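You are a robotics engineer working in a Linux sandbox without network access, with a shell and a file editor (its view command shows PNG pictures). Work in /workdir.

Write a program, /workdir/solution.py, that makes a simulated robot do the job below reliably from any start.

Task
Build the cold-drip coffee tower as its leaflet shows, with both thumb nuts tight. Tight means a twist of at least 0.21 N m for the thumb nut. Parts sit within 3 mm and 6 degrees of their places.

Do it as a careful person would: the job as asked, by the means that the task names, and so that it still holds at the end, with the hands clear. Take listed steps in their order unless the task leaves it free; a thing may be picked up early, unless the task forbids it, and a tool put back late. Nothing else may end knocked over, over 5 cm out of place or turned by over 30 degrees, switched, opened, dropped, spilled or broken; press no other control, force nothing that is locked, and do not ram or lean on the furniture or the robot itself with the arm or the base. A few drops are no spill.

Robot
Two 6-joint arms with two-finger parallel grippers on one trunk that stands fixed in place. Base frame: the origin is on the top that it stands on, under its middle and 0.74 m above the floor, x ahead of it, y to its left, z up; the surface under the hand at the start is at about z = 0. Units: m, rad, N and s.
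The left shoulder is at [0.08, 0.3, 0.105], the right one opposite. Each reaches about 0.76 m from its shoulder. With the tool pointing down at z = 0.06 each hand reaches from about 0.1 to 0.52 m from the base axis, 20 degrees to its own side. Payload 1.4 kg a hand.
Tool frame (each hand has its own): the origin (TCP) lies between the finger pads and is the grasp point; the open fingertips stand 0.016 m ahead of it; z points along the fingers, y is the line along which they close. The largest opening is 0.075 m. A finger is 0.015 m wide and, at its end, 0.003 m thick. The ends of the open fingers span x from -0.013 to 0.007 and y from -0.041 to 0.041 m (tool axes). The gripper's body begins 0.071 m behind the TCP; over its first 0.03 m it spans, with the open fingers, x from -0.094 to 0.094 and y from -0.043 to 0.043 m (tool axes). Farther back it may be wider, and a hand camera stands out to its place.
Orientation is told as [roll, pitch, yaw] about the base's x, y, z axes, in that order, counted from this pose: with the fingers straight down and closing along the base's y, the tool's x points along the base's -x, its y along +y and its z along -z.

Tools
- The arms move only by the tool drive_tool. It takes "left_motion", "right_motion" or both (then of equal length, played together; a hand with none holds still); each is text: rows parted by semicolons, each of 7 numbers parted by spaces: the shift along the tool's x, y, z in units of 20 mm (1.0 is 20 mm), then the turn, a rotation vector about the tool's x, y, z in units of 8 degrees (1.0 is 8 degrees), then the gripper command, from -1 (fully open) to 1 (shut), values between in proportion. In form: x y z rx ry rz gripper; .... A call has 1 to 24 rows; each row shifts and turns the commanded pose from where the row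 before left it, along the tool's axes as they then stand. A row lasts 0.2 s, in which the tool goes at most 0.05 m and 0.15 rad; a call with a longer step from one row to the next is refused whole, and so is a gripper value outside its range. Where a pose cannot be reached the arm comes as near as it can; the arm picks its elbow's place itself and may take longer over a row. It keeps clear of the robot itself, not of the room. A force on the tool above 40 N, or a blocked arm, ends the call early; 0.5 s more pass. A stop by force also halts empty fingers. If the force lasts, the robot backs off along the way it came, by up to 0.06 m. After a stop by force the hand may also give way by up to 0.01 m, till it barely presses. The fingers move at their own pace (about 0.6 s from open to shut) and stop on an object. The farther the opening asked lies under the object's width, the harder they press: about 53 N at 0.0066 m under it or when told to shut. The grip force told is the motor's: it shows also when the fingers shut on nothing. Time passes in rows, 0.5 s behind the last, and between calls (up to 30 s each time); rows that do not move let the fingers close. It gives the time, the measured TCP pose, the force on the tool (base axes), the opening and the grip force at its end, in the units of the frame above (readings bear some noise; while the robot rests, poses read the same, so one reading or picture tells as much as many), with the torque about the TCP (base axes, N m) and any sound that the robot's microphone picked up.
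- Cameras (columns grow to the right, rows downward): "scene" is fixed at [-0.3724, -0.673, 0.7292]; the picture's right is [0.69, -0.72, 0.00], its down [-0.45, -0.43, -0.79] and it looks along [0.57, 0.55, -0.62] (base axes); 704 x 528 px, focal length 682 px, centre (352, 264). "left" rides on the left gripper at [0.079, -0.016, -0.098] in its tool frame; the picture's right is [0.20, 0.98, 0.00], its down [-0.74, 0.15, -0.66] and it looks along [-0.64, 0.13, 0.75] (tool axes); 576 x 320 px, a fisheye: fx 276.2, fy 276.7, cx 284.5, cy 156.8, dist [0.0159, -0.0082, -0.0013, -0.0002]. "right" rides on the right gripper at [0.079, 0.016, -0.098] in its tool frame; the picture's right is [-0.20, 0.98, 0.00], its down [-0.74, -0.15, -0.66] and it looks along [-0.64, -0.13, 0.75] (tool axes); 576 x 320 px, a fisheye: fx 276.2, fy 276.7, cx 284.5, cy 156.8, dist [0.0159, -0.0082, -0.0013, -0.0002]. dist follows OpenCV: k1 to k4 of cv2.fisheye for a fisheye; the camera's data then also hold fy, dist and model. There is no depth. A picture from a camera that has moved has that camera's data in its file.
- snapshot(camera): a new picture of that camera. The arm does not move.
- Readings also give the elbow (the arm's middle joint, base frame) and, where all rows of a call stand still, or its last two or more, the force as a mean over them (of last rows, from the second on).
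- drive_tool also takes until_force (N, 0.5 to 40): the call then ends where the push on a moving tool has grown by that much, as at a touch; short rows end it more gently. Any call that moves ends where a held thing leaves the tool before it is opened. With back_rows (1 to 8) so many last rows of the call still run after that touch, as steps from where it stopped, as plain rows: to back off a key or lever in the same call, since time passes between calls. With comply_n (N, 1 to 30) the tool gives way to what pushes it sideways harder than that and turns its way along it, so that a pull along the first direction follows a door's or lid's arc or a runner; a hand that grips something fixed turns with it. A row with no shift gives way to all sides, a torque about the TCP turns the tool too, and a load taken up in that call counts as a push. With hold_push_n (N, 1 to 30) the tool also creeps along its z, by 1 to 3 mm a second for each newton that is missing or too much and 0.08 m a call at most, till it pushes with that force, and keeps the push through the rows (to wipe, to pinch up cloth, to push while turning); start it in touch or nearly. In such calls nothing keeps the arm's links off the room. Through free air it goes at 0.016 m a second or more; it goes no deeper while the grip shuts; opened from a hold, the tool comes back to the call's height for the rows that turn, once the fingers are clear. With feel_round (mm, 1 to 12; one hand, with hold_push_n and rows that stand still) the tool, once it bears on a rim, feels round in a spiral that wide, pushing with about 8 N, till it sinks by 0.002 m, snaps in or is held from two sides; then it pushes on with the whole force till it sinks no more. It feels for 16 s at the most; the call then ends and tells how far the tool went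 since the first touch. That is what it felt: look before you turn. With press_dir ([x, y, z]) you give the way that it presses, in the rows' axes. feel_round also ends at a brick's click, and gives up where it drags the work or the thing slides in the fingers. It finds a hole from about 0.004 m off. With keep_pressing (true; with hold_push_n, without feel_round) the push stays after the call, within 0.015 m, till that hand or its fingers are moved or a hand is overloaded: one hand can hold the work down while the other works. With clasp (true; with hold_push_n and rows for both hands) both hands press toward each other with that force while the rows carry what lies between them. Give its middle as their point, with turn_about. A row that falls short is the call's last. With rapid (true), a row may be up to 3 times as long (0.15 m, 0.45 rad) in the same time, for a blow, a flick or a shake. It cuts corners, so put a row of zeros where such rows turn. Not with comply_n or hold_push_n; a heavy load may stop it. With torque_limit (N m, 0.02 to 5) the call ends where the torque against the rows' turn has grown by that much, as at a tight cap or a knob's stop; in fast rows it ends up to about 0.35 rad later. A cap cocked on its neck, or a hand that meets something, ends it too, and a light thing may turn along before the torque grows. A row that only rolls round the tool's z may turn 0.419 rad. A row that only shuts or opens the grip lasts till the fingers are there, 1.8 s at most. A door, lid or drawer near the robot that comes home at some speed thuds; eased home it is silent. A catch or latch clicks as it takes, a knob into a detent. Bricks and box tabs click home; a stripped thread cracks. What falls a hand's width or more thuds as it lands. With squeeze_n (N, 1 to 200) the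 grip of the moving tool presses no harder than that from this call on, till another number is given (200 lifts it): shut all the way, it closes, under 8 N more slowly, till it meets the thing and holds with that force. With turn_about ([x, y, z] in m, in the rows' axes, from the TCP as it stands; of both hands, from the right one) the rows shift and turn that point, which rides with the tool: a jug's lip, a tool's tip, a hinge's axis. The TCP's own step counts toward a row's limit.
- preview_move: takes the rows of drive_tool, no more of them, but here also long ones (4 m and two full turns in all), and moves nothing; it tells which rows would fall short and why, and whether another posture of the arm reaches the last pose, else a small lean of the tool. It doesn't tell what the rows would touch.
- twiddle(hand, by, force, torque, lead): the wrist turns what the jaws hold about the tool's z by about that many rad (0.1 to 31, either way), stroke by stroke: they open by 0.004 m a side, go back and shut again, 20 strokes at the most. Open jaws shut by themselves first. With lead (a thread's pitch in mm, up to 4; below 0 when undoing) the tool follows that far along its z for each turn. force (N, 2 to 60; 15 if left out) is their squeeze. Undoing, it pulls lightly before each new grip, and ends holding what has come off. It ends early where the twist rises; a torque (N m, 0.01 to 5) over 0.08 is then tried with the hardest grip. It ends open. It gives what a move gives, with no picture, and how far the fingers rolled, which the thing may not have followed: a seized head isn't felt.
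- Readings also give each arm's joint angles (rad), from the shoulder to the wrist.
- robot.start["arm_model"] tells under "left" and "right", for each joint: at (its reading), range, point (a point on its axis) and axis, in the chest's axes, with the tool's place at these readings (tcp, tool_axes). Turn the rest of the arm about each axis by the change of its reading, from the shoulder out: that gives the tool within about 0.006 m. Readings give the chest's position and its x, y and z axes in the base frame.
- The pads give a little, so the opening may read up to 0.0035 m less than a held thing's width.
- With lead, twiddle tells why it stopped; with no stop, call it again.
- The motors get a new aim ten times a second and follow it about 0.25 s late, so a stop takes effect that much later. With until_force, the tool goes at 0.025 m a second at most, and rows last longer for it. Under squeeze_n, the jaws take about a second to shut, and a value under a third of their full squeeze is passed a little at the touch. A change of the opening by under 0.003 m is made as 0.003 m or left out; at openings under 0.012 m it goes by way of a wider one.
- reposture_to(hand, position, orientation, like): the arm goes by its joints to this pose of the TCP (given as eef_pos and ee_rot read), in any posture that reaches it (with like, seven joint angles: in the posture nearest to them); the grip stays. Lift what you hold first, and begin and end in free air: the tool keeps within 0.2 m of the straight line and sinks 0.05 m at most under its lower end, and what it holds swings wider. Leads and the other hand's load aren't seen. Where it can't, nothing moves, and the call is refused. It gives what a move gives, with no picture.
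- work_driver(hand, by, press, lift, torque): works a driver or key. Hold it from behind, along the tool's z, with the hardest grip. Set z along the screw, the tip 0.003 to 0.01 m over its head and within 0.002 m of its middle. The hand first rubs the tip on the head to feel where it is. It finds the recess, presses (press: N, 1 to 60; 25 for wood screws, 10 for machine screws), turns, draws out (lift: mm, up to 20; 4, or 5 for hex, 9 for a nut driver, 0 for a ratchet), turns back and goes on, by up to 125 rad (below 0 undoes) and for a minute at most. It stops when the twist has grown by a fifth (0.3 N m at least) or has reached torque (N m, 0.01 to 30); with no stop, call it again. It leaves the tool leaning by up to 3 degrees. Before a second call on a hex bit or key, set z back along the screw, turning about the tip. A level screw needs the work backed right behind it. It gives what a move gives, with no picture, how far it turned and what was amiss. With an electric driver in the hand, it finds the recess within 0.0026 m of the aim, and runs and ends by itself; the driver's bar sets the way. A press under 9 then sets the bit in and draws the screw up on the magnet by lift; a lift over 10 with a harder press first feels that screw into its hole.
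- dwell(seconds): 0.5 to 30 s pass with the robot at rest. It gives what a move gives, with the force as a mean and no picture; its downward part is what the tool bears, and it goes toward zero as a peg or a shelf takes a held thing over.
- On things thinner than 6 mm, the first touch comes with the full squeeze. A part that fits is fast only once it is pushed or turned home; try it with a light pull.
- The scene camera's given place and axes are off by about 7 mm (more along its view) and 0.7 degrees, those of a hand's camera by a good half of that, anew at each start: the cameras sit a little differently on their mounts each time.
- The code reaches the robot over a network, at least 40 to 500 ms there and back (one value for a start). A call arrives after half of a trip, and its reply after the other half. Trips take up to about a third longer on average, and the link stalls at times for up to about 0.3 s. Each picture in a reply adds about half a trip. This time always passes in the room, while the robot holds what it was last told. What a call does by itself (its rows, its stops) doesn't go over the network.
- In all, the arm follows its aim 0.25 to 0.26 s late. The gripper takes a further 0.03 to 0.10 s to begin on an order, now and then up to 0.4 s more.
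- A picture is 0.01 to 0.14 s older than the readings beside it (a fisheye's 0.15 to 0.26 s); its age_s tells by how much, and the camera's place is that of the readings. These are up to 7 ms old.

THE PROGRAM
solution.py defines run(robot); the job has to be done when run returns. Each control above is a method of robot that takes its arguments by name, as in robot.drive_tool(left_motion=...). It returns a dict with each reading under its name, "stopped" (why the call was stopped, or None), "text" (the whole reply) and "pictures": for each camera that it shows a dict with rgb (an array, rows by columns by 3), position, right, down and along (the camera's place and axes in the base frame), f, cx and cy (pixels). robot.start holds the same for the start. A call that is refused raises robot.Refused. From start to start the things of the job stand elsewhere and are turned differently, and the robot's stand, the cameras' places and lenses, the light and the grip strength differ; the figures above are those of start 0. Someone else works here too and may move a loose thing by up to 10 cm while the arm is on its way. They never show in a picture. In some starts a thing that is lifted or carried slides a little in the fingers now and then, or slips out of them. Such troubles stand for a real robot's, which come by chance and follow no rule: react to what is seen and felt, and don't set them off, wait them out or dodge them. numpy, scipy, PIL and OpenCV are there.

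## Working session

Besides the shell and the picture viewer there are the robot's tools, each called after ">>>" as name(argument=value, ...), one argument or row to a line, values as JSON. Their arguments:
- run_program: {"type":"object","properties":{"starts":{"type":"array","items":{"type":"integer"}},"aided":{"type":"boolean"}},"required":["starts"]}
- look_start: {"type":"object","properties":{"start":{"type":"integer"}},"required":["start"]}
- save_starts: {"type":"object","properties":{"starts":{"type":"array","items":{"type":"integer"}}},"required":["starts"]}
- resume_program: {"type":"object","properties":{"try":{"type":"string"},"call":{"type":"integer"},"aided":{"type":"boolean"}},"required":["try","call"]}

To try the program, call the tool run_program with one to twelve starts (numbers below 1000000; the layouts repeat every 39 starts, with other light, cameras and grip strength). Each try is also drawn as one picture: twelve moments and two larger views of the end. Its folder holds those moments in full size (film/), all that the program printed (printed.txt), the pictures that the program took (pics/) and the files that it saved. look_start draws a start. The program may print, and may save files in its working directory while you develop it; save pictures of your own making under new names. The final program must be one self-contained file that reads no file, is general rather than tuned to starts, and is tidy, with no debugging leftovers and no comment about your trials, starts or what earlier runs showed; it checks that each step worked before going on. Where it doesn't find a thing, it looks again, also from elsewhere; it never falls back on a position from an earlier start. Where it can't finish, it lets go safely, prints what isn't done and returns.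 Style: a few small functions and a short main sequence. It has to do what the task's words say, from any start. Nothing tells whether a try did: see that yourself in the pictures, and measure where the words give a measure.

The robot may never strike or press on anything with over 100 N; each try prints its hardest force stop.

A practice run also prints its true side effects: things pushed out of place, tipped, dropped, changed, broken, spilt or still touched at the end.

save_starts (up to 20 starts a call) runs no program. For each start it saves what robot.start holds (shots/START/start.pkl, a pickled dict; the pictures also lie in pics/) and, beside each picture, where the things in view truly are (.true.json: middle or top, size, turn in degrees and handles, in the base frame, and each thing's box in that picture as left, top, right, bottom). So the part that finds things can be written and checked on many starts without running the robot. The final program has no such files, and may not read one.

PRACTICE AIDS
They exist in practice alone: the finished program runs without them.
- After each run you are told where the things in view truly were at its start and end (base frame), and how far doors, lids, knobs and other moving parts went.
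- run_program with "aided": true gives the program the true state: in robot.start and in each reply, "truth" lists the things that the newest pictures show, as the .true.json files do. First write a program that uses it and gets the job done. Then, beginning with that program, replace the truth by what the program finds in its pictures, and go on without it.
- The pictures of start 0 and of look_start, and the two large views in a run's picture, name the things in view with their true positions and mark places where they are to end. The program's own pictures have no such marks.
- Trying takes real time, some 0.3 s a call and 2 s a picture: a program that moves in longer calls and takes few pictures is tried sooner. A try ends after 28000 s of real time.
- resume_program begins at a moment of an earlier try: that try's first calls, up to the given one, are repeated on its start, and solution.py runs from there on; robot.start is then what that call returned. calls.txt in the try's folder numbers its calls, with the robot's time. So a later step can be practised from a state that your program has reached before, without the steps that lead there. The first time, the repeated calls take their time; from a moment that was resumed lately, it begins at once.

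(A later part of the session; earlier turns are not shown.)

```bash
cd /workdir; cat src/d_see.py src/e_fit.py; cat dev/log.py dev/full.py dev/errs.py dev/rerun.py dev/fake.py
```

```text
# ---------------------------------------------------------------- pictures

# Each material's mean and spread in red against blue, in greenness and in brightness, all as logarithms.
TINTS = {
    'blue': [(-.42, .028, 4.85), (.05, .016, .3)], 'table': [(.41, .066, 5.), (.08, .02, .3)],
    'wood': [(.5, -.018, 4.25), (.16, .026, .4)], 'brass': [(1.15, .32, 4.35), (.32, .11, .5)],
    'glass': [(-.15, .085, 5.1), (.12, .028, .3)], 'orange': [(.74, .087, 5.), (.09, .024, .32)],
    'steel': [(-.06, 0, 4.7), (.1, .025, .5)], 'dark': [(-.04, 0, 3.7), (.11, .028, .45)],
    'paper': [(.06, .025, 5.25), (.08, .02, .25)]}
COLOURS = [*TINTS, 'vague']
ALIKE = [('steel', 'dark', .7), ('dark', 'steel', .3), ('glass', 'paper', .3)]
GAMMA = 2.
BLUE = np.array([100, 128, 152])


def materials(rgb):
    """For each pixel, how likely it shows each material."""
    red, green, blue = np.log(np.moveaxis(rgb, -1, 0) + 8)
    tint = np.array([red - blue, green - (red + blue) / 2, (red + green + blue) / 3])
    likely = np.array([(1 + sum(((value - mean) / spread) ** 2 for value, mean, spread in zip(tint, *each)) / 6) ** -4.5
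                       / float(np.prod(each[1])) for each in TINTS.values()])
    likely /= likely.sum(0) + 3
    for material, like, part in ALIKE:
        likely[COLOURS.index(material)] += part * likely[COLOURS.index(like)] * (1 - likely[COLOURS.index(material)])
    return np.moveaxis(likely, 0, -1)


def balance(views):
    """The gains that give the board its usual blue in these pictures of one camera."""
    seen = []
    for view in views:
        pixels = np.mgrid[40:536:4, 2:320:4].reshape(2, -1).T
        rays = view.rays(pixels) @ view.pose[:3, :3].T
        ground = view.pose[:3, 3] + rays * (view.pose[2, 3] / np.maximum(-rays[:, 2:], 1e-3))
        rgb = view.rgb[pixels[:, 1], pixels[:, 0]].astype(float)
        seen.append(rgb[(abs(ground[:, :2] - [.32, 0]) < [.2, .6]).all(1) & (rgb[:, 2] > 1.18 * rgb[:, 0] + 4)])
    return np.float32(BLUE / np.median(np.vstack(seen), 0))


class View:
    """A hand camera's picture, with the state of the robot when it was taken."""

    def __init__(self, arm, picture, arms):
        self.arm, self.rgb = arm, picture['rgb']
        self.focal, self.centre = np.array([picture['f'], picture['fy']]), np.array([picture['cx'], picture['cy']])
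        self.lens = np.r_[picture['dist'][::-1], 1]
        self.joints = {each: (each.reading, each.map) for each in arms}
        self.limbs = arm.things()[:3] + [thing for each in arms if each is not arm for thing in each.things()]
        self.noise = np.zeros(6)
        self.locate()

    @cached_property
    def image(self):
        return np.uint16(np.minimum(cv2.GaussianBlur((self.rgb * self.arm.gains) ** GAMMA, (0, 0), .6), 65535))

    @cached_property
    def materials(self):
        return np.vstack([np.uint8(255 * materials(np.float32(strip) ** (1 / GAMMA))) for strip in np.split(self.image, 8)])

    def inside(self, pixels):
        return (abs(pixels - self.centre) < self.centre - 4).all(-1) & (norm(pixels - self.centre, axis=-1) < 290)

    def tool(self, arm):
        """An arm's tool pose, and its motion for a unit of each of the arm's errors but the mount's."""
        reading, error_map = self.joints[arm]
        q = reading + error_map @ arm.errors[:WOBBLE.stop] + self.noise * (arm is self.arm)
        return frames(arm.stand, q)[-1], np.hstack([twists(arm.stand, q) @ error_map, adjoint(arm.stand)])

    def locate(self):
        """Sets the camera's pose, and gives its motion for a unit of each of the arm's error terms."""
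        tool, motion = self.tool(self.arm)
        self.pose, self.limbs[0].local = tool @ self.arm.camera, tool
        return np.hstack([motion, adjoint(self.pose)])

    def pixels(self, points):
        """Where points of the base frame lie in the picture."""
        points = (points - self.pose[:3, 3]) @ self.pose[:3, :3]
        out = np.hypot(points[:, 0], points[:, 1]) + 1e-12
        angle = np.minimum(np.arctan2(out, points[:, 2]), 1.5)
        return points[:, :2] * (angle * np.polyval(self.lens, angle ** 2) / out)[:, None] * self.focal + self.centre

    def rays(self, pixels):
        """The lines of sight of pixels, in the camera's axes."""
        flat = (pixels - self.centre) / self.focal
        angle = out = norm(flat, axis=1) + 1e-12
        for _ in range(4):
            angle = out / np.polyval(self.lens, angle ** 2)
        return np.c_[flat * (np.sin(angle) / out)[:, None], np.cos(angle)]

    def pose_of(self, thing):
        return self.tool(thing.holder)[0] @ thing.local if thing.holder in self.joints else thing.pose

    def cast(self, things, rays):
        """The distance, thing's number and colour that each ray from the camera meets first."""
        reach, owner, colour = np.full(len(rays), np.inf), np.full(len(rays), -1), np.full(len(rays), -1)
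        intos = inv([self.pose_of(thing) for thing in things]) @ self.pose
        middles = ((np.array([thing.middle for thing in things]) - intos[:, :3, 3])[:, None] @ intos[:, :3, :3])[:, 0]
        clear = (middles ** 2).sum(1) - [thing.radius ** 2 for thing in things]
        for number in np.flatnonzero((clear < 0) | ((middles @ rays.T).max(1, initial=0) ** 2 > clear)):
            met, shown = things[number].meet(intos[number, :3, 3], rays @ intos[number, :3, :3].T)
            first = met < reach
            reach[first], owner[first], colour[first] = met[first], number, shown[first]
        return reach, owner, colour

    def own_hand(self):
        """The pixels that the camera's own fingers and palm cover."""
        mask = np.zeros(self.rgb.shape[:2], np.uint8)
        for solid in self.limbs[0].solids[:5]:
            spots = self.pixels(carry(self.limbs[0].pose, solid.points))
            cv2.fillConvexPoly(mask, cv2.convexHull(spots.round().astype(np.int32)), 1)
        return mask


def matches(views):
    """Features seen in two pictures: the pictures' numbers and the two lines of sight."""
    sift = cv2.SIFT_create(1200, contrastThreshold=.012, enable_precise_upscale=True)
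    features, pairs = [], []
    for view in views:
        free = np.uint8(cv2.dilate(view.own_hand(), np.ones((25, 25))) == 0)
        free[:, :30] = free[:, -35:] = 0
        spots, marks = sift.detectAndCompute(cv2.cvtColor(view.rgb, cv2.COLOR_RGB2GRAY), free)
        features.append((view.rays(np.array([spot.pt for spot in spots])), np.sqrt(marks / marks.sum(1)[:, None])))
    for i, (rays, marks) in enumerate(features):
        for j, (other_rays, other_marks) in enumerate(features[:i]):
            gaps = 2 - 2 * marks @ other_marks.T
            best, two = gaps.argmin(1), np.partition(gaps, 1, axis=1)
            good = (two[:, 0] < .55 * two[:, 1]) & (gaps.argmin(0)[best] == np.arange(len(best)))
            if good.sum() >= 8:
                pairs.append(np.c_[np.tile([i, j], (good.sum(), 1)), rays[good], other_rays[best[good]]])
    return np.vstack(pairs)


def calibrate(arms, views):
    """Sets the arms' errors so that the lines of sight of matched features meet; gives their covariance."""
    pairs = matches(views)
    first, second = pairs[:, :2].T.astype(int)
    size, columns = len(SPREAD), (pairs[:, :2, None].astype(int) * 6 + np.arange(6)).ravel()
    spread = np.r_[SPREAD, SPREAD, np.tile(SPREAD[WOBBLE], len(views))]
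    state = np.zeros(len(spread))
    for turn in range(22):
        motion = np.zeros((len(views), 6, len(state)))
        for i, view in enumerate(views):
            own = view.locate()
            motion[i, :, arms.index(view.arm) * size:][:, :size] = own
            motion[i, :, 2 * size + 6 * i:][:, :6] = own[:, WOBBLE]
        poses = np.array([view.pose for view in views])
        a, b = [(poses[index, :3, :3] @ rays[..., None])[..., 0] for index, rays in ((first, pairs[:, 2:5]), (second, pairs[:, 5:]))]
        from_a, from_b = poses[first, :3, 3], poses[second, :3, 3]
        across_a, across_b = np.cross(from_b - from_a, a), np.cross(b, from_b - from_a)
        scale = norm(np.c_[across_a, across_b], axis=1)
        miss = (across_a * b).sum(1) / scale
        pull = np.cross(a, b) - (miss / scale)[:, None] * (np.cross(a, across_a) + np.cross(across_b, b))
        slope = np.c_[-pull, np.cross(a, across_b) - np.cross(from_a, pull), pull, np.cross(b, across_a) + np.cross(from_b, pull)]
        width = max(.0015, .05 * .75 ** turn)
        weight = 1 / (1 + (miss / width) ** 2) / width
        slope = sparse.csr_matrix(((slope * (weight / scale)[:, None]).ravel(), columns, np.arange(len(miss) + 1) * 12),
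                                  (len(miss), 6 * len(views)))
        motion = motion.reshape(-1, len(state))
        information = motion.T @ (slope.T @ slope).toarray() @ motion + np.diag(spread ** -2)
        state -= np.linalg.solve(information, motion.T @ (slope.T @ (miss * weight)) + state / spread ** 2)
        for arm, errors in zip(arms, state[:2 * size].reshape(2, -1)):
            arm.errors = errors.copy()
            arm.correct()
        for view, noise in zip(views, state[2 * size:].reshape(-1, 6)):
            view.noise = noise
    for view in views:
        view.locate()
    return inv(information)[:2 * size, :2 * size]


# ---------------------------------------------------------------- fitting outlines

class Outline:
    """The edges that things should show in a view, and the edges found near them."""

    def __init__(self, view, things, scene):
        self.view = view
        eye, scene = view.pose[:3, 3], things + [each for each in scene if each not in things] + view.limbs
        lines = []
        for number, thing in enumerate(things):
            pose = view.pose_of(thing)
            gap = max(norm(pose[:3, 3] - eye), .1) * GAPS.get(thing.kind, .012)
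            parts = [line for solid in thing.solids for line in solid.edges(carry(inv(pose), eye[None])[0], gap)]
            points, ways = map(np.vstack, zip(*parts))
            lines.append(np.c_[carry(pose, points), ways @ pose[:3, :3].T, np.full(len(points), number)])
        lines = np.vstack(lines)
        lines = lines[view.inside(view.pixels(lines[:, :3]))]
        self.points, self.owner = lines[:, :3], lines[:, 6].astype(int)
        self.pixels = view.pixels(self.points)
        self.normals = unit(view.pixels(self.points + 1e-5 * lines[:, 3:6]) - self.pixels)[:, ::-1] * [1, -1]
        own, self.colours = self.sides(scene, .2)
        self.expected = np.where(own, self.colours, -1)
        self.keep(own.any(1) & (self.colours[:, 0] != self.colours[:, 1]) & (self.colours.max(1) < len(TINTS)))
        self.keep((self.sides(scene, 1.8)[1] == self.colours).all(1))
        slope = np.stack([((view.pixels(self.points + step) - self.pixels) * self.normals).sum(1)
                          for step in 1e-5 * np.eye(3)], 1) / 1e-5
        self.slope = np.c_[slope, np.cross(self.points, slope)]

    def keep(self, chosen):
        for name, values in vars(self).items():
            if isinstance(values, np.ndarray):
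                setattr(self, name, values[chosen])

    def across(self, offsets):
        return self.pixels[:, None] + np.reshape(offsets, (-1, 1)) * self.normals[:, None]

    def sides(self, scene, offset):
        """On either side of each edge point: whether its own thing shows there, and the colour."""
        rays = self.view.rays(self.across([-offset, offset]).reshape(-1, 2))
        _, owner, colour = self.view.cast(scene, rays)
        return owner.reshape(-1, 2) == self.owner[:, None], colour.reshape(-1, 2)

    def search(self, reach):
        """Sets the offsets and strengths of the likeliest edges within reach pixels of each point."""
        offsets = np.arange(-reach - 3, reach + 3.1)
        spots = np.float32(self.across(offsets))
        profile = np.stack([ndimage.map_coordinates(plane, spots.T[::-1], np.float32, order=1, mode='nearest').T
                            for plane in self.view.image.transpose(2, 0, 1)], -1)
        change = norm(profile[:, 2:] - profile[:, :-2], axis=-1)
        before, here, after = change[:, 1:-3], change[:, 2:-2], change[:, 3:-1]
        profile **= 1 / GAMMA
        contrast = ((profile[:, 4:-2] - profile[:, 2:-4]) ** 2).sum(-1)
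        strength = (here > before) * (here >= after) * contrast / (contrast + 12 ** 2) * self.view.inside(spots[:, 3:-3])
        found = offsets[3:-3] + (after - before) / np.maximum(4 * here - 2 * (before + after), 1e-6)
        self.sharp = np.minimum((strength * np.exp(-found ** 2)).sum(1), 1)
        likely, rows = materials(profile), np.arange(len(profile))
        ends = likely[:, 1:-5], likely[:, 5:-1]
        for side in 0, 1:
            inner, outer = [end[rows, :, self.expected[:, side]] for end in (ends[side], ends[1 - side])]
            agrees = np.clip(1.5 * (inner - outer) + .3 * inner + .03, 0, 1)
            strength *= np.where(self.expected[:, side, None] >= 0, agrees, 1)
        best = np.argsort(-strength * np.exp(-(offsets[3:-3] / reach) ** 2), axis=1)[:, :4]
        self.found, self.strength = np.take_along_axis(found, best, 1), np.take_along_axis(strength, best, 1)


# The angle between edge points as the camera sees them, where it is not the usual one, and their noise in pixels.
GAPS, NOISE = {'board': .04, 'nut': .006, 'leaflet': .04}, 2.


def fit(views, things, scene, arms, covariance, rounds):
    """Moves the things, and the arms' errors, so that the outlines meet their edges in the views.

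    The state holds the errors of each arm, then a small step of each thing. Gives its new covariance
    and, for each thing, how many of its edge points were in view, which part of them was found
    in its colours, and which part in any colours.
    """
    size, errors, poses = len(SPREAD), [arm.errors for arm in arms], [thing.local for thing in things]
    state, prior, doubt = np.zeros(len(covariance)), inv(covariance), covariance
    for turn in range(rounds):
        slopes, outlines = [], []
        for view in views:
            motion = np.zeros((len(things), 6, len(state)))
            for number, thing in enumerate(things):
                motion[number, :, size * len(arms) + 6 * number:][:, :6] = adjoint(view.pose_of(thing))
                if thing.holder in arms:
                    motion[number, :, size * arms.index(thing.holder):][:, :MOUNT.start] = view.tool(thing.holder)[1]
                elif thing.holder in things:
                    motion[number, :, size * len(arms) + 6 * things.index(thing.holder):][:, :6] = adjoint(thing.holder.pose)
            if view.arm in arms:
                motion[:, :, size * arms.index(view.arm):][:, :, :size] -= view.locate()
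            outline = Outline(view, things, scene)
            slope = np.zeros((len(outline.owner), len(state)))
            for number in np.unique(outline.owner):
                slope[outline.owner == number] = outline.slope[outline.owner == number] @ motion[number]
            outline.doubt = np.minimum(np.sqrt((slope @ doubt * slope).sum(1)), 12) * (1 if turn == 0 else 2) + .3 * (rounds - turn)
< truncated lines 268-300 >
...%.0f]'%(len(s.log)-1,s.clock,time.time()-s.t0),*a,file=s.out,flush=True)
    def __getattr__(s,name):
        def call(**k):
            if s.clock>CAP[0]: raise TimeoutError('dev cap')
            r=getattr(s.robot,name)(**k); s.truth=r.get('truth',s.truth); s.clock=r.get('clock',s.clock)
            for c,p in r.get('pictures',{}).items(): cv2.imwrite('v%04d.png'%len(s.log),p['rgb'][...,::-1])
            s.log.append((name,k,dict(r,pictures={c:dict(p,rgb=None) for c,p in r.get('pictures',{}).items()}),None))
            ex=[l for l in r['text'].split('\n') if l and not l.startswith(('left_','right_','chest','clock','taken','left joints allow','right joints allow','head pan'))]
            if ex: s.say('   #',name,ex)
            return r
        return call
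    def save(s): pickle.dump(s.log,open('log.pkl','wb'))
KINDS={'tower base':'base','coffee carafe':'carafe','spacer tube':'tube','tower shelf':'shelf','grounds cylinder':'grounds','coffee strainer':'strainer','water flask':'flask','flask lid':'lid','thumb nut':'nut','blue work board':'board','coffee tower leaflet':'leaflet'}
def true_things(truth):
    out=[]
    for t in truth:
        if t['name'] not in KINDS: continue
        k=KINDS[t['name']]; yaw=t['yaw']*DEG+(np.pi/2 if k in('board','leaflet') else 0)
        out.append(Thing(k,shift(*t['centre'])@spin(2,yaw)@shift(z=-t['size'][2]/2))); out[-1].truth=t
    return out
def mmdeg(p): return (step_of(p)/np.repeat([MM,DEG],3)).round(1).tolist()
def tru(t):
    T=[u for u in (L.truth or []) if KINDS.get(u['name'])==t.kind]
    return min(T,key=lambda u:norm(t.centre-u['centre']),default=None)
def tdiff(t):
    "estimate less truth"
    u=tru(t)
    if not u or t.kind in('board','leaflet'): return ''
    return 'err%s tilt %.1f/%s'%(((t.centre-u['centre'])/MM).round(1),np.degrees(np.arccos(min(1,t.pose[2,2]))),u['tilt'])+(' yaw %.1f/%s'%(np.degrees(np.arctan2(t.pose[1,0],t.pose[0,0])),u['yaw']) if t.kind in('base','shelf') else '')
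FOCUS=[None]
def last(): return [e[2] for e in L.log[-30:] if 'left_force' in e[2]][-1]
def trace():
    G=globals()
    def wrap(owner,name,after,before=None):
        f=getattr(owner,name) if owner else G[name]
        def g(*a,**k):
            n=len(L.log)
            if before: before(*a,**k)
            r=f(*a,**k)
            if after: after(r,len(L.log)-n,*a,**k)
            return r
        setattr(owner,name,g) if owner else G.__setitem__(name,g)
    def looked(r,n,rig,*arms,**k):
        t=FOCUS[0]; b=rig.one('base'); s=lambda t:'%d/%.2f'%rig.support.get(t,(0,0))
        if t is None: return
        rel=inv(b.pose)@t.pose; near=abs(rel[1,3])<.02 and abs(rel[0,3])<.1
        say('  look',''.join(a.name[0] for a in arms),t.kind,s(t),tdiff(t),*(('| at',(rel[:3,3]/MM).round(1),'lean',(rel[:2,2]/DEG).round(1),'yaw %.1f'%np.degrees(np.arctan(rel[1,0]/rel[0,0])) if t.kind=='shelf' else '','| base',s(b),tdiff(b)) if near else ()),
            *['MISS %s %.0f %s'%(x.kind,x.missed,s(x)) for x in rig.things if x.missed>4 and x.kind not in FIXTURES])
    def stroked(r,n,rig,arm,nut,*a,**k):
        e=[e[2] for e in L.log[-n:-1] if e[0]=='drive_tool'][-1]; u=tru(nut) or {}; b=tru(nut.holder) or {}
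        say('  STROKE %.0f'%np.degrees(rig.turned),'firm' if a[1] else 'free','z %.2f'%(nut.local[2,3]/MM),'w',e[arm.name+'_gripper_width'],e[arm.name+'_grasp_force'],'F',e[arm.name+'_force'],'M',e[arm.name+'_wrist_torque'][2],'before: nut',u.get('centre'),u.get('yaw'),'base',b.get('centre'),b.get('yaw'),b.get('tilt'),'TW',(np.array(rig.twists[1:])*100).round().astype(int).tolist() if a[1] else '')
    def stock(r,n,rig,*a): say('STOCK lost',[t.kind for t in rig.lost],'; '.join('%s %.2f%s %s'%(t.kind,rig.support.get(t,(0,0))[1],'?'*int(t.unclear),tdiff(t)) for t in rig.things))
    wrap(Rig,'look',looked)
    wrap(Rig,'creep',lambda r,n,rig,arm,goal,pts,tol:say('  creep',n,'miss',((carry(arm.pose@inv(goal),np.array(pts))-pts)/MM).round(1).tolist()))
    wrap(Rig,'slide',lambda r,n,rig,arm,goal,**k:say('  slide miss',((arm.pose-goal)[:3,3]/MM).round(1),'F',last()[arm.name+'_force']))
    wrap(Rig,'grip',lambda r,n,rig,arm,o,**k:say('  grip',arm.name[0],'%.1f -> %.1f'%(o/MM,arm.width/MM),last()[arm.name+'_grasp_force']))
    wrap(Rig,'lose',None,lambda rig,t:say('LOSE',t.kind,t.missed,rig.support.get(t),tdiff(t)))
    wrap(None,'take',lambda r,n,rig,g:say('  held off plan',mmdeg(g.thing.local@g.pose)),lambda rig,g:(FOCUS.__setitem__(0,g.thing),say('TAKE',g.thing.kind,g.arm.name,'cost %.1f'%g.cost,'at',g.pose[:3,3]/MM,'t %.0f'%np.degrees(np.arccos(-g.pose[2,2])))))
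    wrap(None,'enter',lambda r,n,*a:say(' ENTERED',r),lambda rig,arm,seat,turn,drop,*a:say(' ENTER',seat.kind,'drop',drop))
    wrap(None,'release',None,lambda rig,arm,pose:say(' RELEASE off',mmdeg(inv(pose)@arm.held.pose)))
    wrap(None,'set_down',None,lambda *a:say('SET DOWN'))
    wrap(None,'inspect',lambda r,n,rig,t:say(' INSPECTED',t.kind,tdiff(t)),lambda rig,t:say('INSPECT',t.kind,tdiff(t)))
    wrap(None,'sweep',lambda r,n,*a:say(' SWEEP %.0f'%np.degrees(r[0]),r[1].name,'t %.0f'%np.degrees(np.arccos(-r[2][2,2]))))
    wrap(None,'stroke',stroked); wrap(None,'search',stock)
    wrap(None,'recover',None,lambda rig:say('RECOVER',rig.setbacks))
    wrap(None,'review',lambda r,n,rig,parts:say('REVIEW',r,'; '.join('%s %s m%.0f'%(p.kind,((p.local[:3,3]/MM)-[s.x,0,s.seat]).round(1),p.missed) for s,p in parts.items())))
    def persisted(r,n,rig,action,subject):
        PARTS.append((action.__name__,r)); say('DONE',action.__name__,subject.kind,'setbacks',rig.setbacks,tdiff(r),(r.local[:3,3]/MM).round(1)); checkpoint(rig,len(PARTS))
    wrap(None,'persist',persisted); wrap(None,'take_stock',lambda r,n,rig:checkpoint(rig,0))
    G['print']=lambda *a,**k:(PRINT(*a,**k),k or say('PRINT',*a,traceback.format_exc() if isinstance(__import__('sys').exc_info()[1],ValueError) else ''))
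PARTS=[]; PRINT=print
def checkpoint(rig,tag):
    memo={}
    def enc(o):
        if isinstance(o,(Arm,Thing,Rig)):
            if id(o) not in memo:
                memo[id(o)]=[type(o).__name__,None]; memo[id(o)][1]={k:enc(v) for k,v in vars(o).items() if k not in('solids','points','middle','robot','guesses','found')}
            return ('@',id(o))
        if isinstance(o,Grasp): return ('G',[enc(x) for x in o])
        if isinstance(o,(list,tuple)): return ('L',[enc(x) for x in o])
        if isinstance(o,dict): return ('D',[(enc(k),enc(v)) for k,v in o.items()])
        return o
    root=enc([rig,PARTS]); pickle.dump((root,memo,len(L.log)-1),open('ck_%s.pkl'%tag,'wb')); say('CHECKPOINT',tag,'cpu %.0f'%time.process_time(),'MB',__import__('resource').getrusage(0).ru_maxrss//1024); L.save()
def restore(robot,data):
    root,memo,_=data; objs={i:object.__new__(globals()[c]) for i,(c,_) in memo.items()}
    def dec(o):
        if not isinstance(o,tuple): return o
        return objs[o[1]] if o[0]=='@' else Grasp(*map(dec,o[1])) if o[0]=='G' else [dec(x) for x in o[1]] if o[0]=='L' else {dec(k):dec(v) for k,v in o[1]}
    for i,(c,v) in memo.items():
        if c in('Thing','Seat'): Thing.__init__(objs[i],v['kind'],None)
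        vars(objs[i]).update({k:dec(x) for k,x in v.items()})
    rig,parts=dec(root); rig.robot=robot; rig.support={k:tuple(v) for k,v in rig.support.items()}; return rig,parts
def resumed(data):
    "makes run() go on from a checkpoint"
    G=globals(); rig,parts=restore(L,data); real,todo=G['persist'],list(parts); PARTS.extend(parts)
    Rig.__init__=lambda self,robot:vars(self).update(vars(rig)); G['take_stock']=lambda rig:None
    G['persist']=lambda *a:todo.pop(0)[1] if todo else real(*a)
main=final=run
def run(robot):
    global say, L
    np.set_printoptions(precision=4,suppress=True,linewidth=200)
    L=Logged(robot); say=L.say
    try: trace(); main(L)
    except Exception: say(traceback.format_exc()); PRINT('CRASH')
    L.save()

# true lateral errors of the middle parts against the tower's axis (from the tubes), and the base's travel
import sys,pickle,numpy as np,glob
for d in sorted(glob.glob('/workdir/runs/%s_start*'%sys.argv[1])):
    log=pickle.load(open(d+'/log.pkl','rb')); last={}; track=[]
    for i,e in enumerate(log):
        T=e[2].get('truth') or []
        for t in T:
            if t['name']=='tower base': track.append((i,np.array(t['centre']),t['yaw'],t['tilt']))
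        if i>len(log)-40:
            for t in T: last[t['name'],round(t['centre'][2]/.03),round(t['centre'][0]/.1),round(t['centre'][1]/.1)]=t
    by=lambda n:np.array([t['centre'] for k,t in last.items() if k[0]==n])
    sh=by('tower shelf'); lo,hi=sh[sh[:,2].argmin()],sh[sh[:,2].argmax()]; b=by('tower base')[-1]
    ax=(hi-lo)/np.linalg.norm(hi-lo) if track[-1][3]>0 else np.array([0,0,1.]); o=lo if track[-1][3]>0 else b
    s=''
    for n in 'coffee carafe','grounds cylinder','coffee strainer','water flask','flask lid':
        p=by(n)[-1]-o; s+=' %s %.1f/%d'%(n.split()[n[0] in 'cwf'][:4],1e3*np.linalg.norm(p-ax*(p@ax)),[t for k,t in last.items() if k[0]==n][-1]['tilt'])
    jumps=[(b[0],int(1e3*np.linalg.norm(a[1]-b[1])),b[2]-a[2]) for a,b in zip(track,track[1:]) if np.linalg.norm(a[1]-b[1])>.0025 or abs(a[2]-b[2])>1.5]
    print(d[-7:],s,'| base tilt',track[0][3],track[-1][3],'jumps',jumps)
# exact replay of a logged run from a checkpoint with the code of that run (src_NNN); stops at a call and hands over the live state
import sys,types,glob,pickle,numpy as np,cv2
sys.path.insert(0,'/workdir/dev')
from view import sheet,folder
np.set_printoptions(precision=4,suppress=True,linewidth=200)
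def module(src):
    S=types.ModuleType('S'); sys.modules['S']=S
    for f in sorted(glob.glob('/workdir/%s/[a-z]_*.py'%src))+['/workdir/dev/log.py']: exec(compile(open(f).read(),f,'exec'),S.__dict__)
    S.say=print; return S
class Halt(BaseException): pass
class Tape:
    class Refused(Exception): pass
    def __init__(s,d,i,stop,hook): s.d,s.i,s.stop,s.hook=d,i,stop,hook; s.log=pickle.load(open(d+'/log.pkl','rb')); s.truth=None; s.off=None
    def __getattr__(s,name):
        def call(**k):
            s.i+=1
            if s.i>s.stop: raise Halt
            n,kk,r,_=s.log[s.i]; assert n==name,(s.i,n,name)
            if kk!=k and not s.off: s.off=s.i; print('differs from',s.i)
            s.truth=r.get('truth',s.truth)
            if s.hook: s.hook(s.i,name,k,r)
            return dict(r,pictures={c:dict(p,rgb=cv2.imread(s.d+'/v%04d.png'%s.i)[...,::-1].copy()) for c,p in r.get('pictures',{}).items()})
        return call
def rerun(S,n,s,stop,hook=None,box=None):
    "runs till the call after `stop` is about to be made; gives the rig and the frames' locals"
    d=folder(n,s); data=max([c for c in (pickle.load(open(f,'rb')) for f in glob.glob(d+'/ck_*.pkl')) if c[2]<stop],key=lambda c:c[2])
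    tape=S.L=Tape(d,data[2],stop,hook); rig,parts=S.restore(tape,data); todo=list(parts)
    if box is not None: box.append(rig)
    try:
        for step in S.STEPS:
            part=todo.pop(0)[1] if todo else S.persist(rig,S.mount,step)
            if step.kind=='nut': todo.pop(0) if todo else S.persist(rig,S.screw,part)
    except Halt:
        tb=sys.exc_info()[2]; F={}
        while tb: F[tb.tb_frame.f_code.co_name]=dict(tb.tb_frame.f_locals); tb=tb.tb_next
        return rig,F
def overlay(S,v,things,scene,k=6,at=None,r=45,gam=.8):
    v.locate(); o=S.Outline(v,things,scene); o.search(4); m=cv2.resize((255*(v.rgb/255.)**gam).astype('u1'),None,fx=k,fy=k,interpolation=cv2.INTER_CUBIC)
    good=((o.strength*np.exp(-o.found**2)).sum(1)>.15)
    for p,g in zip(o.pixels,good): cv2.circle(m,tuple(((p+.5)*k*16-8).round().astype(int)),20,(0,255,0) if g else (255,0,0),-1,cv2.LINE_AA,4)
    if at is not None:
        c=(v.pixels(np.array([at]))[0]*k).astype(int).clip(-200,3600); r*=k; m=np.pad(m,((r+900,r+1900),(r+900,r+900),(0,0)))[c[1]+900:c[1]+900+2*r,c[0]+900:c[0]+900+2*r]
    return np.ascontiguousarray(m[::-1,::-1])
def watch_looks(S,f):
    "calls f(rig,views,call) after each absorb"
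    real=S.Rig.absorb
    def absorb(rig,views,*a):
        real(rig,views,*a); f(rig,views,rig.robot.i)
    S.Rig.absorb=absorb
# kinematic stand-in for the robot, to test programs offline (no vision: fit is stubbed)
import sys; sys.path.insert(0,'/workdir/dev')
from plantest import *
from scipy.spatial.transform import Rotation
class Fake:
    class Refused(Exception): pass
    def __init__(s,start):
        s.start=dict(start); s.r={k:v for k,v in start.items() if k!='pictures'}; s.r['clock']=0; s.T={}; s.plan={h:S.shift(.06,.3*k,.105) for h,k in S.SIDES.items()}; s.width=lambda h:0
        for h in s.plan:
            T=S.shift(*start[h+'_eef_pos']); T[:3,:3]=Rotation.from_euler('xyz',start[h+'_ee_rot']).as_matrix(); s.T[h]=T@S.DOWN
        s.q={h:S.solve(s.plan[h],s.T[h]) for h in s.T}; s.rng=np.random.default_rng(1)
    def drive_tool(s,**k):
        for h in s.T:
            if h+'_motion' not in k: continue
            rows=np.array([r.split() for r in k[h+'_motion'].split(';')],float); assert len(rows)<=24
            d=np.array([7,14,16,14,14,14])*1e-3*(1+.1*s.rng.normal(size=6))
            for r in rows:
                st=r[:6]*np.repeat([.02,8*S.DEG],3)
                assert S.norm(st[:3])<=.05 and S.norm(st[3:])<=.15,'ROW TOO LONG'
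                s.T[h]=s.T[h]@S.nudge(st); a=S.solve(s.plan[h],s.T[h]); assert np.isfinite(a).all(); s.q[h]=np.clip(s.q[h],a-d,a+d)
            T=S.frames(s.plan[h],s.q[h])[-1]
            s.r[h+'_eef_pos']=T[:3,3].tolist(); s.r[h+'_ee_rot']=Rotation.from_matrix((T@S.DOWN)[:3,:3]).as_euler('xyz').tolist(); w=(1-rows[-1,6])/2*.075; s.r[h+'_gripper_width']=w if w>1e-4 else s.width(h)
        s.r['clock']+=.2*len(rows)+.8
        return dict(s.r,stopped='torque' if 'torque_limit' in k and s.tight() else None,text='')
    def reposture_to(s,hand,**k): s.T[hand]=S.frames(s.plan[hand],s.q[hand])[-1]; return dict(s.r,stopped=None,text='')
    def snapshot(s,camera): s.r['clock']+=.4; return dict(pictures={camera:s.start['pictures'][camera]},text='',stopped=None)
def faked(n):
    import os; os.makedirs('/tmp/fk',exist_ok=True); os.chdir('/tmp/fk')
    rig=setup(n); F=Fake(rig.robot.start); S.L=rig.robot=S.Logged(F); S.say=S.L.say; S.cv2.imwrite=lambda *a:0; S.fit=lambda v,t,s,a,c,r:(c,{x:(200,.7,.7) for x in t})
    take=S.take
    def tk(rig,g,*a): F.width=lambda h:g.width-.001; return take(rig,g,*a)
    S.take=tk; stroke=S.stroke
    def st(rig,arm,nut,*a):
        F.width=lambda h:.026; F.tight=lambda:nut.local[2,3]<.2052; r=stroke(rig,arm,nut,*a); nut.local[2,3]=max(.205,nut.local[2,3]-.001); return .5 if a[1] and F.tight() else r
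    S.stroke=st; S.trace()
    for a in rig.arms: rig.follow(a,S.between(a.q,a.q-[0,0,.65,0,0,0])); rig.grip(a,.004)
    return rig
if __name__=='__main__':
    rig=faked(int(sys.argv[1])); S.Rig.__init__=lambda self,robot:vars(self).update(vars(rig)); S.take_stock=lambda r:None
    S.final(S.L); print(S.L.clock,time.time()-S.L.t0,len(S.L.log))
```

```bash
cd /workdir; export OMP_NUM_THREADS=1 OPENBLAS_NUM_THREADS=1; python dev/errs.py 018; python dev/errs.py 017; cat dev/full.py; head -30 dev/log.py | cut -c1-250; cat dev/plantest.py
```

```text
start40  cara 1.0/0 grou 1.0/0 stra 2.2/0 flas 1.4/0 lid 0.0/0 | base tilt 0 0 jumps []
start48  cara 1.4/0 grou 0.0/0 stra 0.0/0 flas 1.0/0 lid 1.0/0 | base tilt 0 0 jumps [(650, 3, 0.0), (659, 3, 0.0)]
start55  cara 1.0/0 grou 2.2/0 stra 3.6/0 flas 1.0/0 lid 1.4/0 | base tilt 0 0 jumps [(1313, 5, 1.0), (1316, 4, 0.0)]
start56  cara 1.3/3 grou 2.1/3 stra 3.2/3 flas 0.3/3 lid 1.0/3 | base tilt 0 3 jumps [(506, 6, 0.0), (594, 4, 1.0), (598, 6, 0.0), (604, 2, -2.0)]
start59  cara 1.4/0 grou 0.0/0 stra 1.4/0 flas 1.0/0 lid 2.0/0 | base tilt 0 0 jumps []
start61  cara 1.8/8 grou 1.1/8 stra 3.1/8 flas 1.2/8 lid 1.7/8 | base tilt 8 8 jumps [(366, 3, 0.0), (369, 3, 0.0), (864, 7, 0.0), (867, 7, 0.0)]
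start62  cara 2.0/0 grou 1.4/0 stra 2.2/0 flas 1.0/0 lid 1.4/0 | base tilt 0 0 jumps []
start63  cara 2.7/2 grou 1.7/2 stra 2.5/2 flas 0.3/2 lid 0.7/2 | base tilt 2 2 jumps []
start73  cara 2.2/0 grou 1.0/0 stra 2.0/0 flas 1.4/0 lid 2.2/0 | base tilt 0 0 jumps []
start75  cara 0.0/0 grou 0.0/0 stra 0.0/0 flas 1.4/0 lid 2.2/0 | base tilt 0 0 jumps []
start76  cara 1.0/0 grou 2.0/0 stra 3.0/0 flas 2.0/0 lid 1.0/0 | base tilt 0 0 jumps []
_start1  cara 1.4/0 grou 0.0/0 stra 1.0/0 flas 316.4/0 lid 337.9/0 | base tilt 0 0 jumps []
start16  cara 1.0/0 grou 0.0/0 stra 1.4/0 flas 188.3/0 lid 290.1/23 | base tilt 0 0 jumps []
_start2  cara 2.0/0 grou 1.0/0 stra 1.0/0 flas 0.0/0 lid 1.0/0 | base tilt 0 0 jumps []
start20  cara 1.4/0 grou 3.2/0 stra 4.1/0 flas 1.4/0 lid 1.4/0 | base tilt 0 0 jumps [(170, 2, -2.0), (174, 2, -2.0), (175, 6, -4.0), (176, 10, -3.0)]
start22  cara 1.4/8 grou 1.0/8 stra 1.8/8 flas 324.3/0 lid 346.8/0 | base tilt 8 8 jumps []
start24  cara 1.0/2 grou 0.5/2 stra 0.9/2 flas 461.2/90 lid 299.2/0 | base tilt 2 2 jumps []
_start3  cara 1.4/0 grou 1.0/0 stra 1.0/0 flas 1.4/0 lid 1.0/0 | base tilt 0 0 jumps []
start34  cara 6.4/1 grou 127.3/0 stra 288.5/0 flas 399.5/0 lid 176.1/0 | base tilt 0 0 jumps []
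start36  cara 2.2/0 grou 156.5/0 stra 113.4/0 flas 376.9/30 lid 373.8/0 | base tilt 0 0 jumps []
_start4  cara 2.2/0 grou 1.0/0 stra 3.2/0 flas 2.0/0 lid 2.0/0 | base tilt 0 0 jumps []
_start6  cara 1.4/0 grou 1.0/0 stra 1.0/0 flas 1.0/0 lid 1.4/0 | base tilt 0 0 jumps []



import pickle, time, traceback, json, os
CAP=[2900]
class Logged:
    """dev only: logs every call and keeps the pictures"""
    def __init__(s,robot):
        s.robot=robot; s.start=robot.start; s.Refused=robot.Refused; s.truth=robot.start.get('truth'); s.t0=time.time()
        s.log=[('start',{},dict(robot.start,pictures={c:dict(p,rgb=None) for c,p in robot.start.get('pictures',{}).items()}),None)]; s.out=open('out.txt','w'); s.clock=0
        for c,p in robot.start.get('pictures',{}).items(): cv2.imwrite('s_%s.png'%c,p['rgb'][...,::-1])
    def say(s,*a): print('[%d t=%.0f r=%.0f]'%(len(s.log)-1,s.clock,time.time()-s.t0),*a,file=s.out,flush=True)
    def __getattr__(s,name):
        def call(**k):
            if s.clock>CAP[0]: raise TimeoutError('dev cap')
            r=getattr(s.robot,name)(**k); s.truth=r.get('truth',s.truth); s.clock=r.get('clock',s.clock)
            for c,p in r.get('pictures',{}).items(): cv2.imwrite('v%04d.png'%len(s.log),p['rgb'][...,::-1])
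            s.log.append((name,k,dict(r,pictures={c:dict(p,rgb=None) for c,p in r.get('pictures',{}).items()}),None))
            ex=[l for l in r['text'].split('\n') if l and not l.startswith(('left_','right_','chest','clock','taken','left joints allow','right joints allow','head pan'))]
            if ex: s.say('   #',name,ex)
            return r
        return call
    def save(s): pickle.dump(s.log,open('log.pkl','wb'))
KINDS={'tower base':'base','coffee carafe':'carafe','spacer tube':'tube','tower shelf':'shelf','grounds cylinder':'grounds','coffee strainer':'strainer','water flask':'flask','flask lid':'lid','thumb nut':'nut','blue work board':'board','coffee tower
def true_things(truth):
    out=[]
    for t in truth:
        if t['name'] not in KINDS: continue
        k=KINDS[t['name']]; yaw=t['yaw']*DEG+(np.pi/2 if k in('board','leaflet') else 0)
        out.append(Thing(k,shift(*t['centre'])@spin(2,yaw)@shift(z=-t['size'][2]/2))); out[-1].truth=t
    return out
import sys; sys.path.insert(0,'/workdir/dev')
from layouts import *
def setup(n):
    st=pickle.load(open('/workdir/shots/%d/start.pkl'%n,'rb')); rig=S.Rig(types.SimpleNamespace(start=st))
    try:
        T,E=pickle.load(open('/workdir/found/%d.pkl'%n,'rb'))
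        for x,e in zip(rig.arms,E): x.errors=e; x.correct()
        for k,p in T: t=S.Thing(k,p); t.rested=p; rig.doubt(t,[1]*6)
    except FileNotFoundError:
        for t in S.true_things(truth(n)):
            if t.kind=='board': t.local[2,3]=0
            if t.truth['tilt']>1 and t.kind!='board': t.local[2,3]=max(t.local[2,3],.01)
            t.rested=t.pose; rig.doubt(t,[1]*6)
        for a in rig.arms: a.errors[S.STAND][4]=-.016; a.correct()
    return rig
def tag(g): return '%s%.1f t%d%s'%(g.arm.name[0].upper(),g.cost,round(np.degrees(np.arctan2(np.hypot(*g.pose[:2,2])*np.sign(-g.pose[2,0]),-g.pose[2,2]))),' ring' if g.width<.017 else '')
if __name__=='__main__':
  for n in map(int,sys.argv[1:]):
    rig=setup(n); base=rig.one('base'); out=[]; t0=time.time()
    for step in S.STEPS:
        seat=S.seat_of(rig,step); txt=step.kind[:2]+' '
        for k in range(3):
            loose=[t for t in rig.things if t.kind==step.kind and not t.holder]; g=S.best_grasps(rig,loose,seat)[0]; t=g.thing
            if g.cost<np.inf: txt+=tag(g); break
            try: g,spot=S.detour(rig,loose,seat); txt+='RELAY(%s %.0f) '%(tag(g),np.degrees(np.arccos(spot.pose[2,2]))); g.thing.local=spot.pose
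            except S.Trouble: txt+='XXXX'; break
        t.holder=base; t.local=seat.local
        if step.kind=='nut': a,arm,T=S.sweep(rig,t); txt+=' sw%s%d t%d'%(arm.name[0],np.degrees(a),np.degrees(np.arccos(-T[2,2]))); t.local=S.shift(z=-.008)@t.local
        out.append(txt)
    print(n,'%.0fs'%(time.time()-t0),'|'.join(out),flush=True)
```

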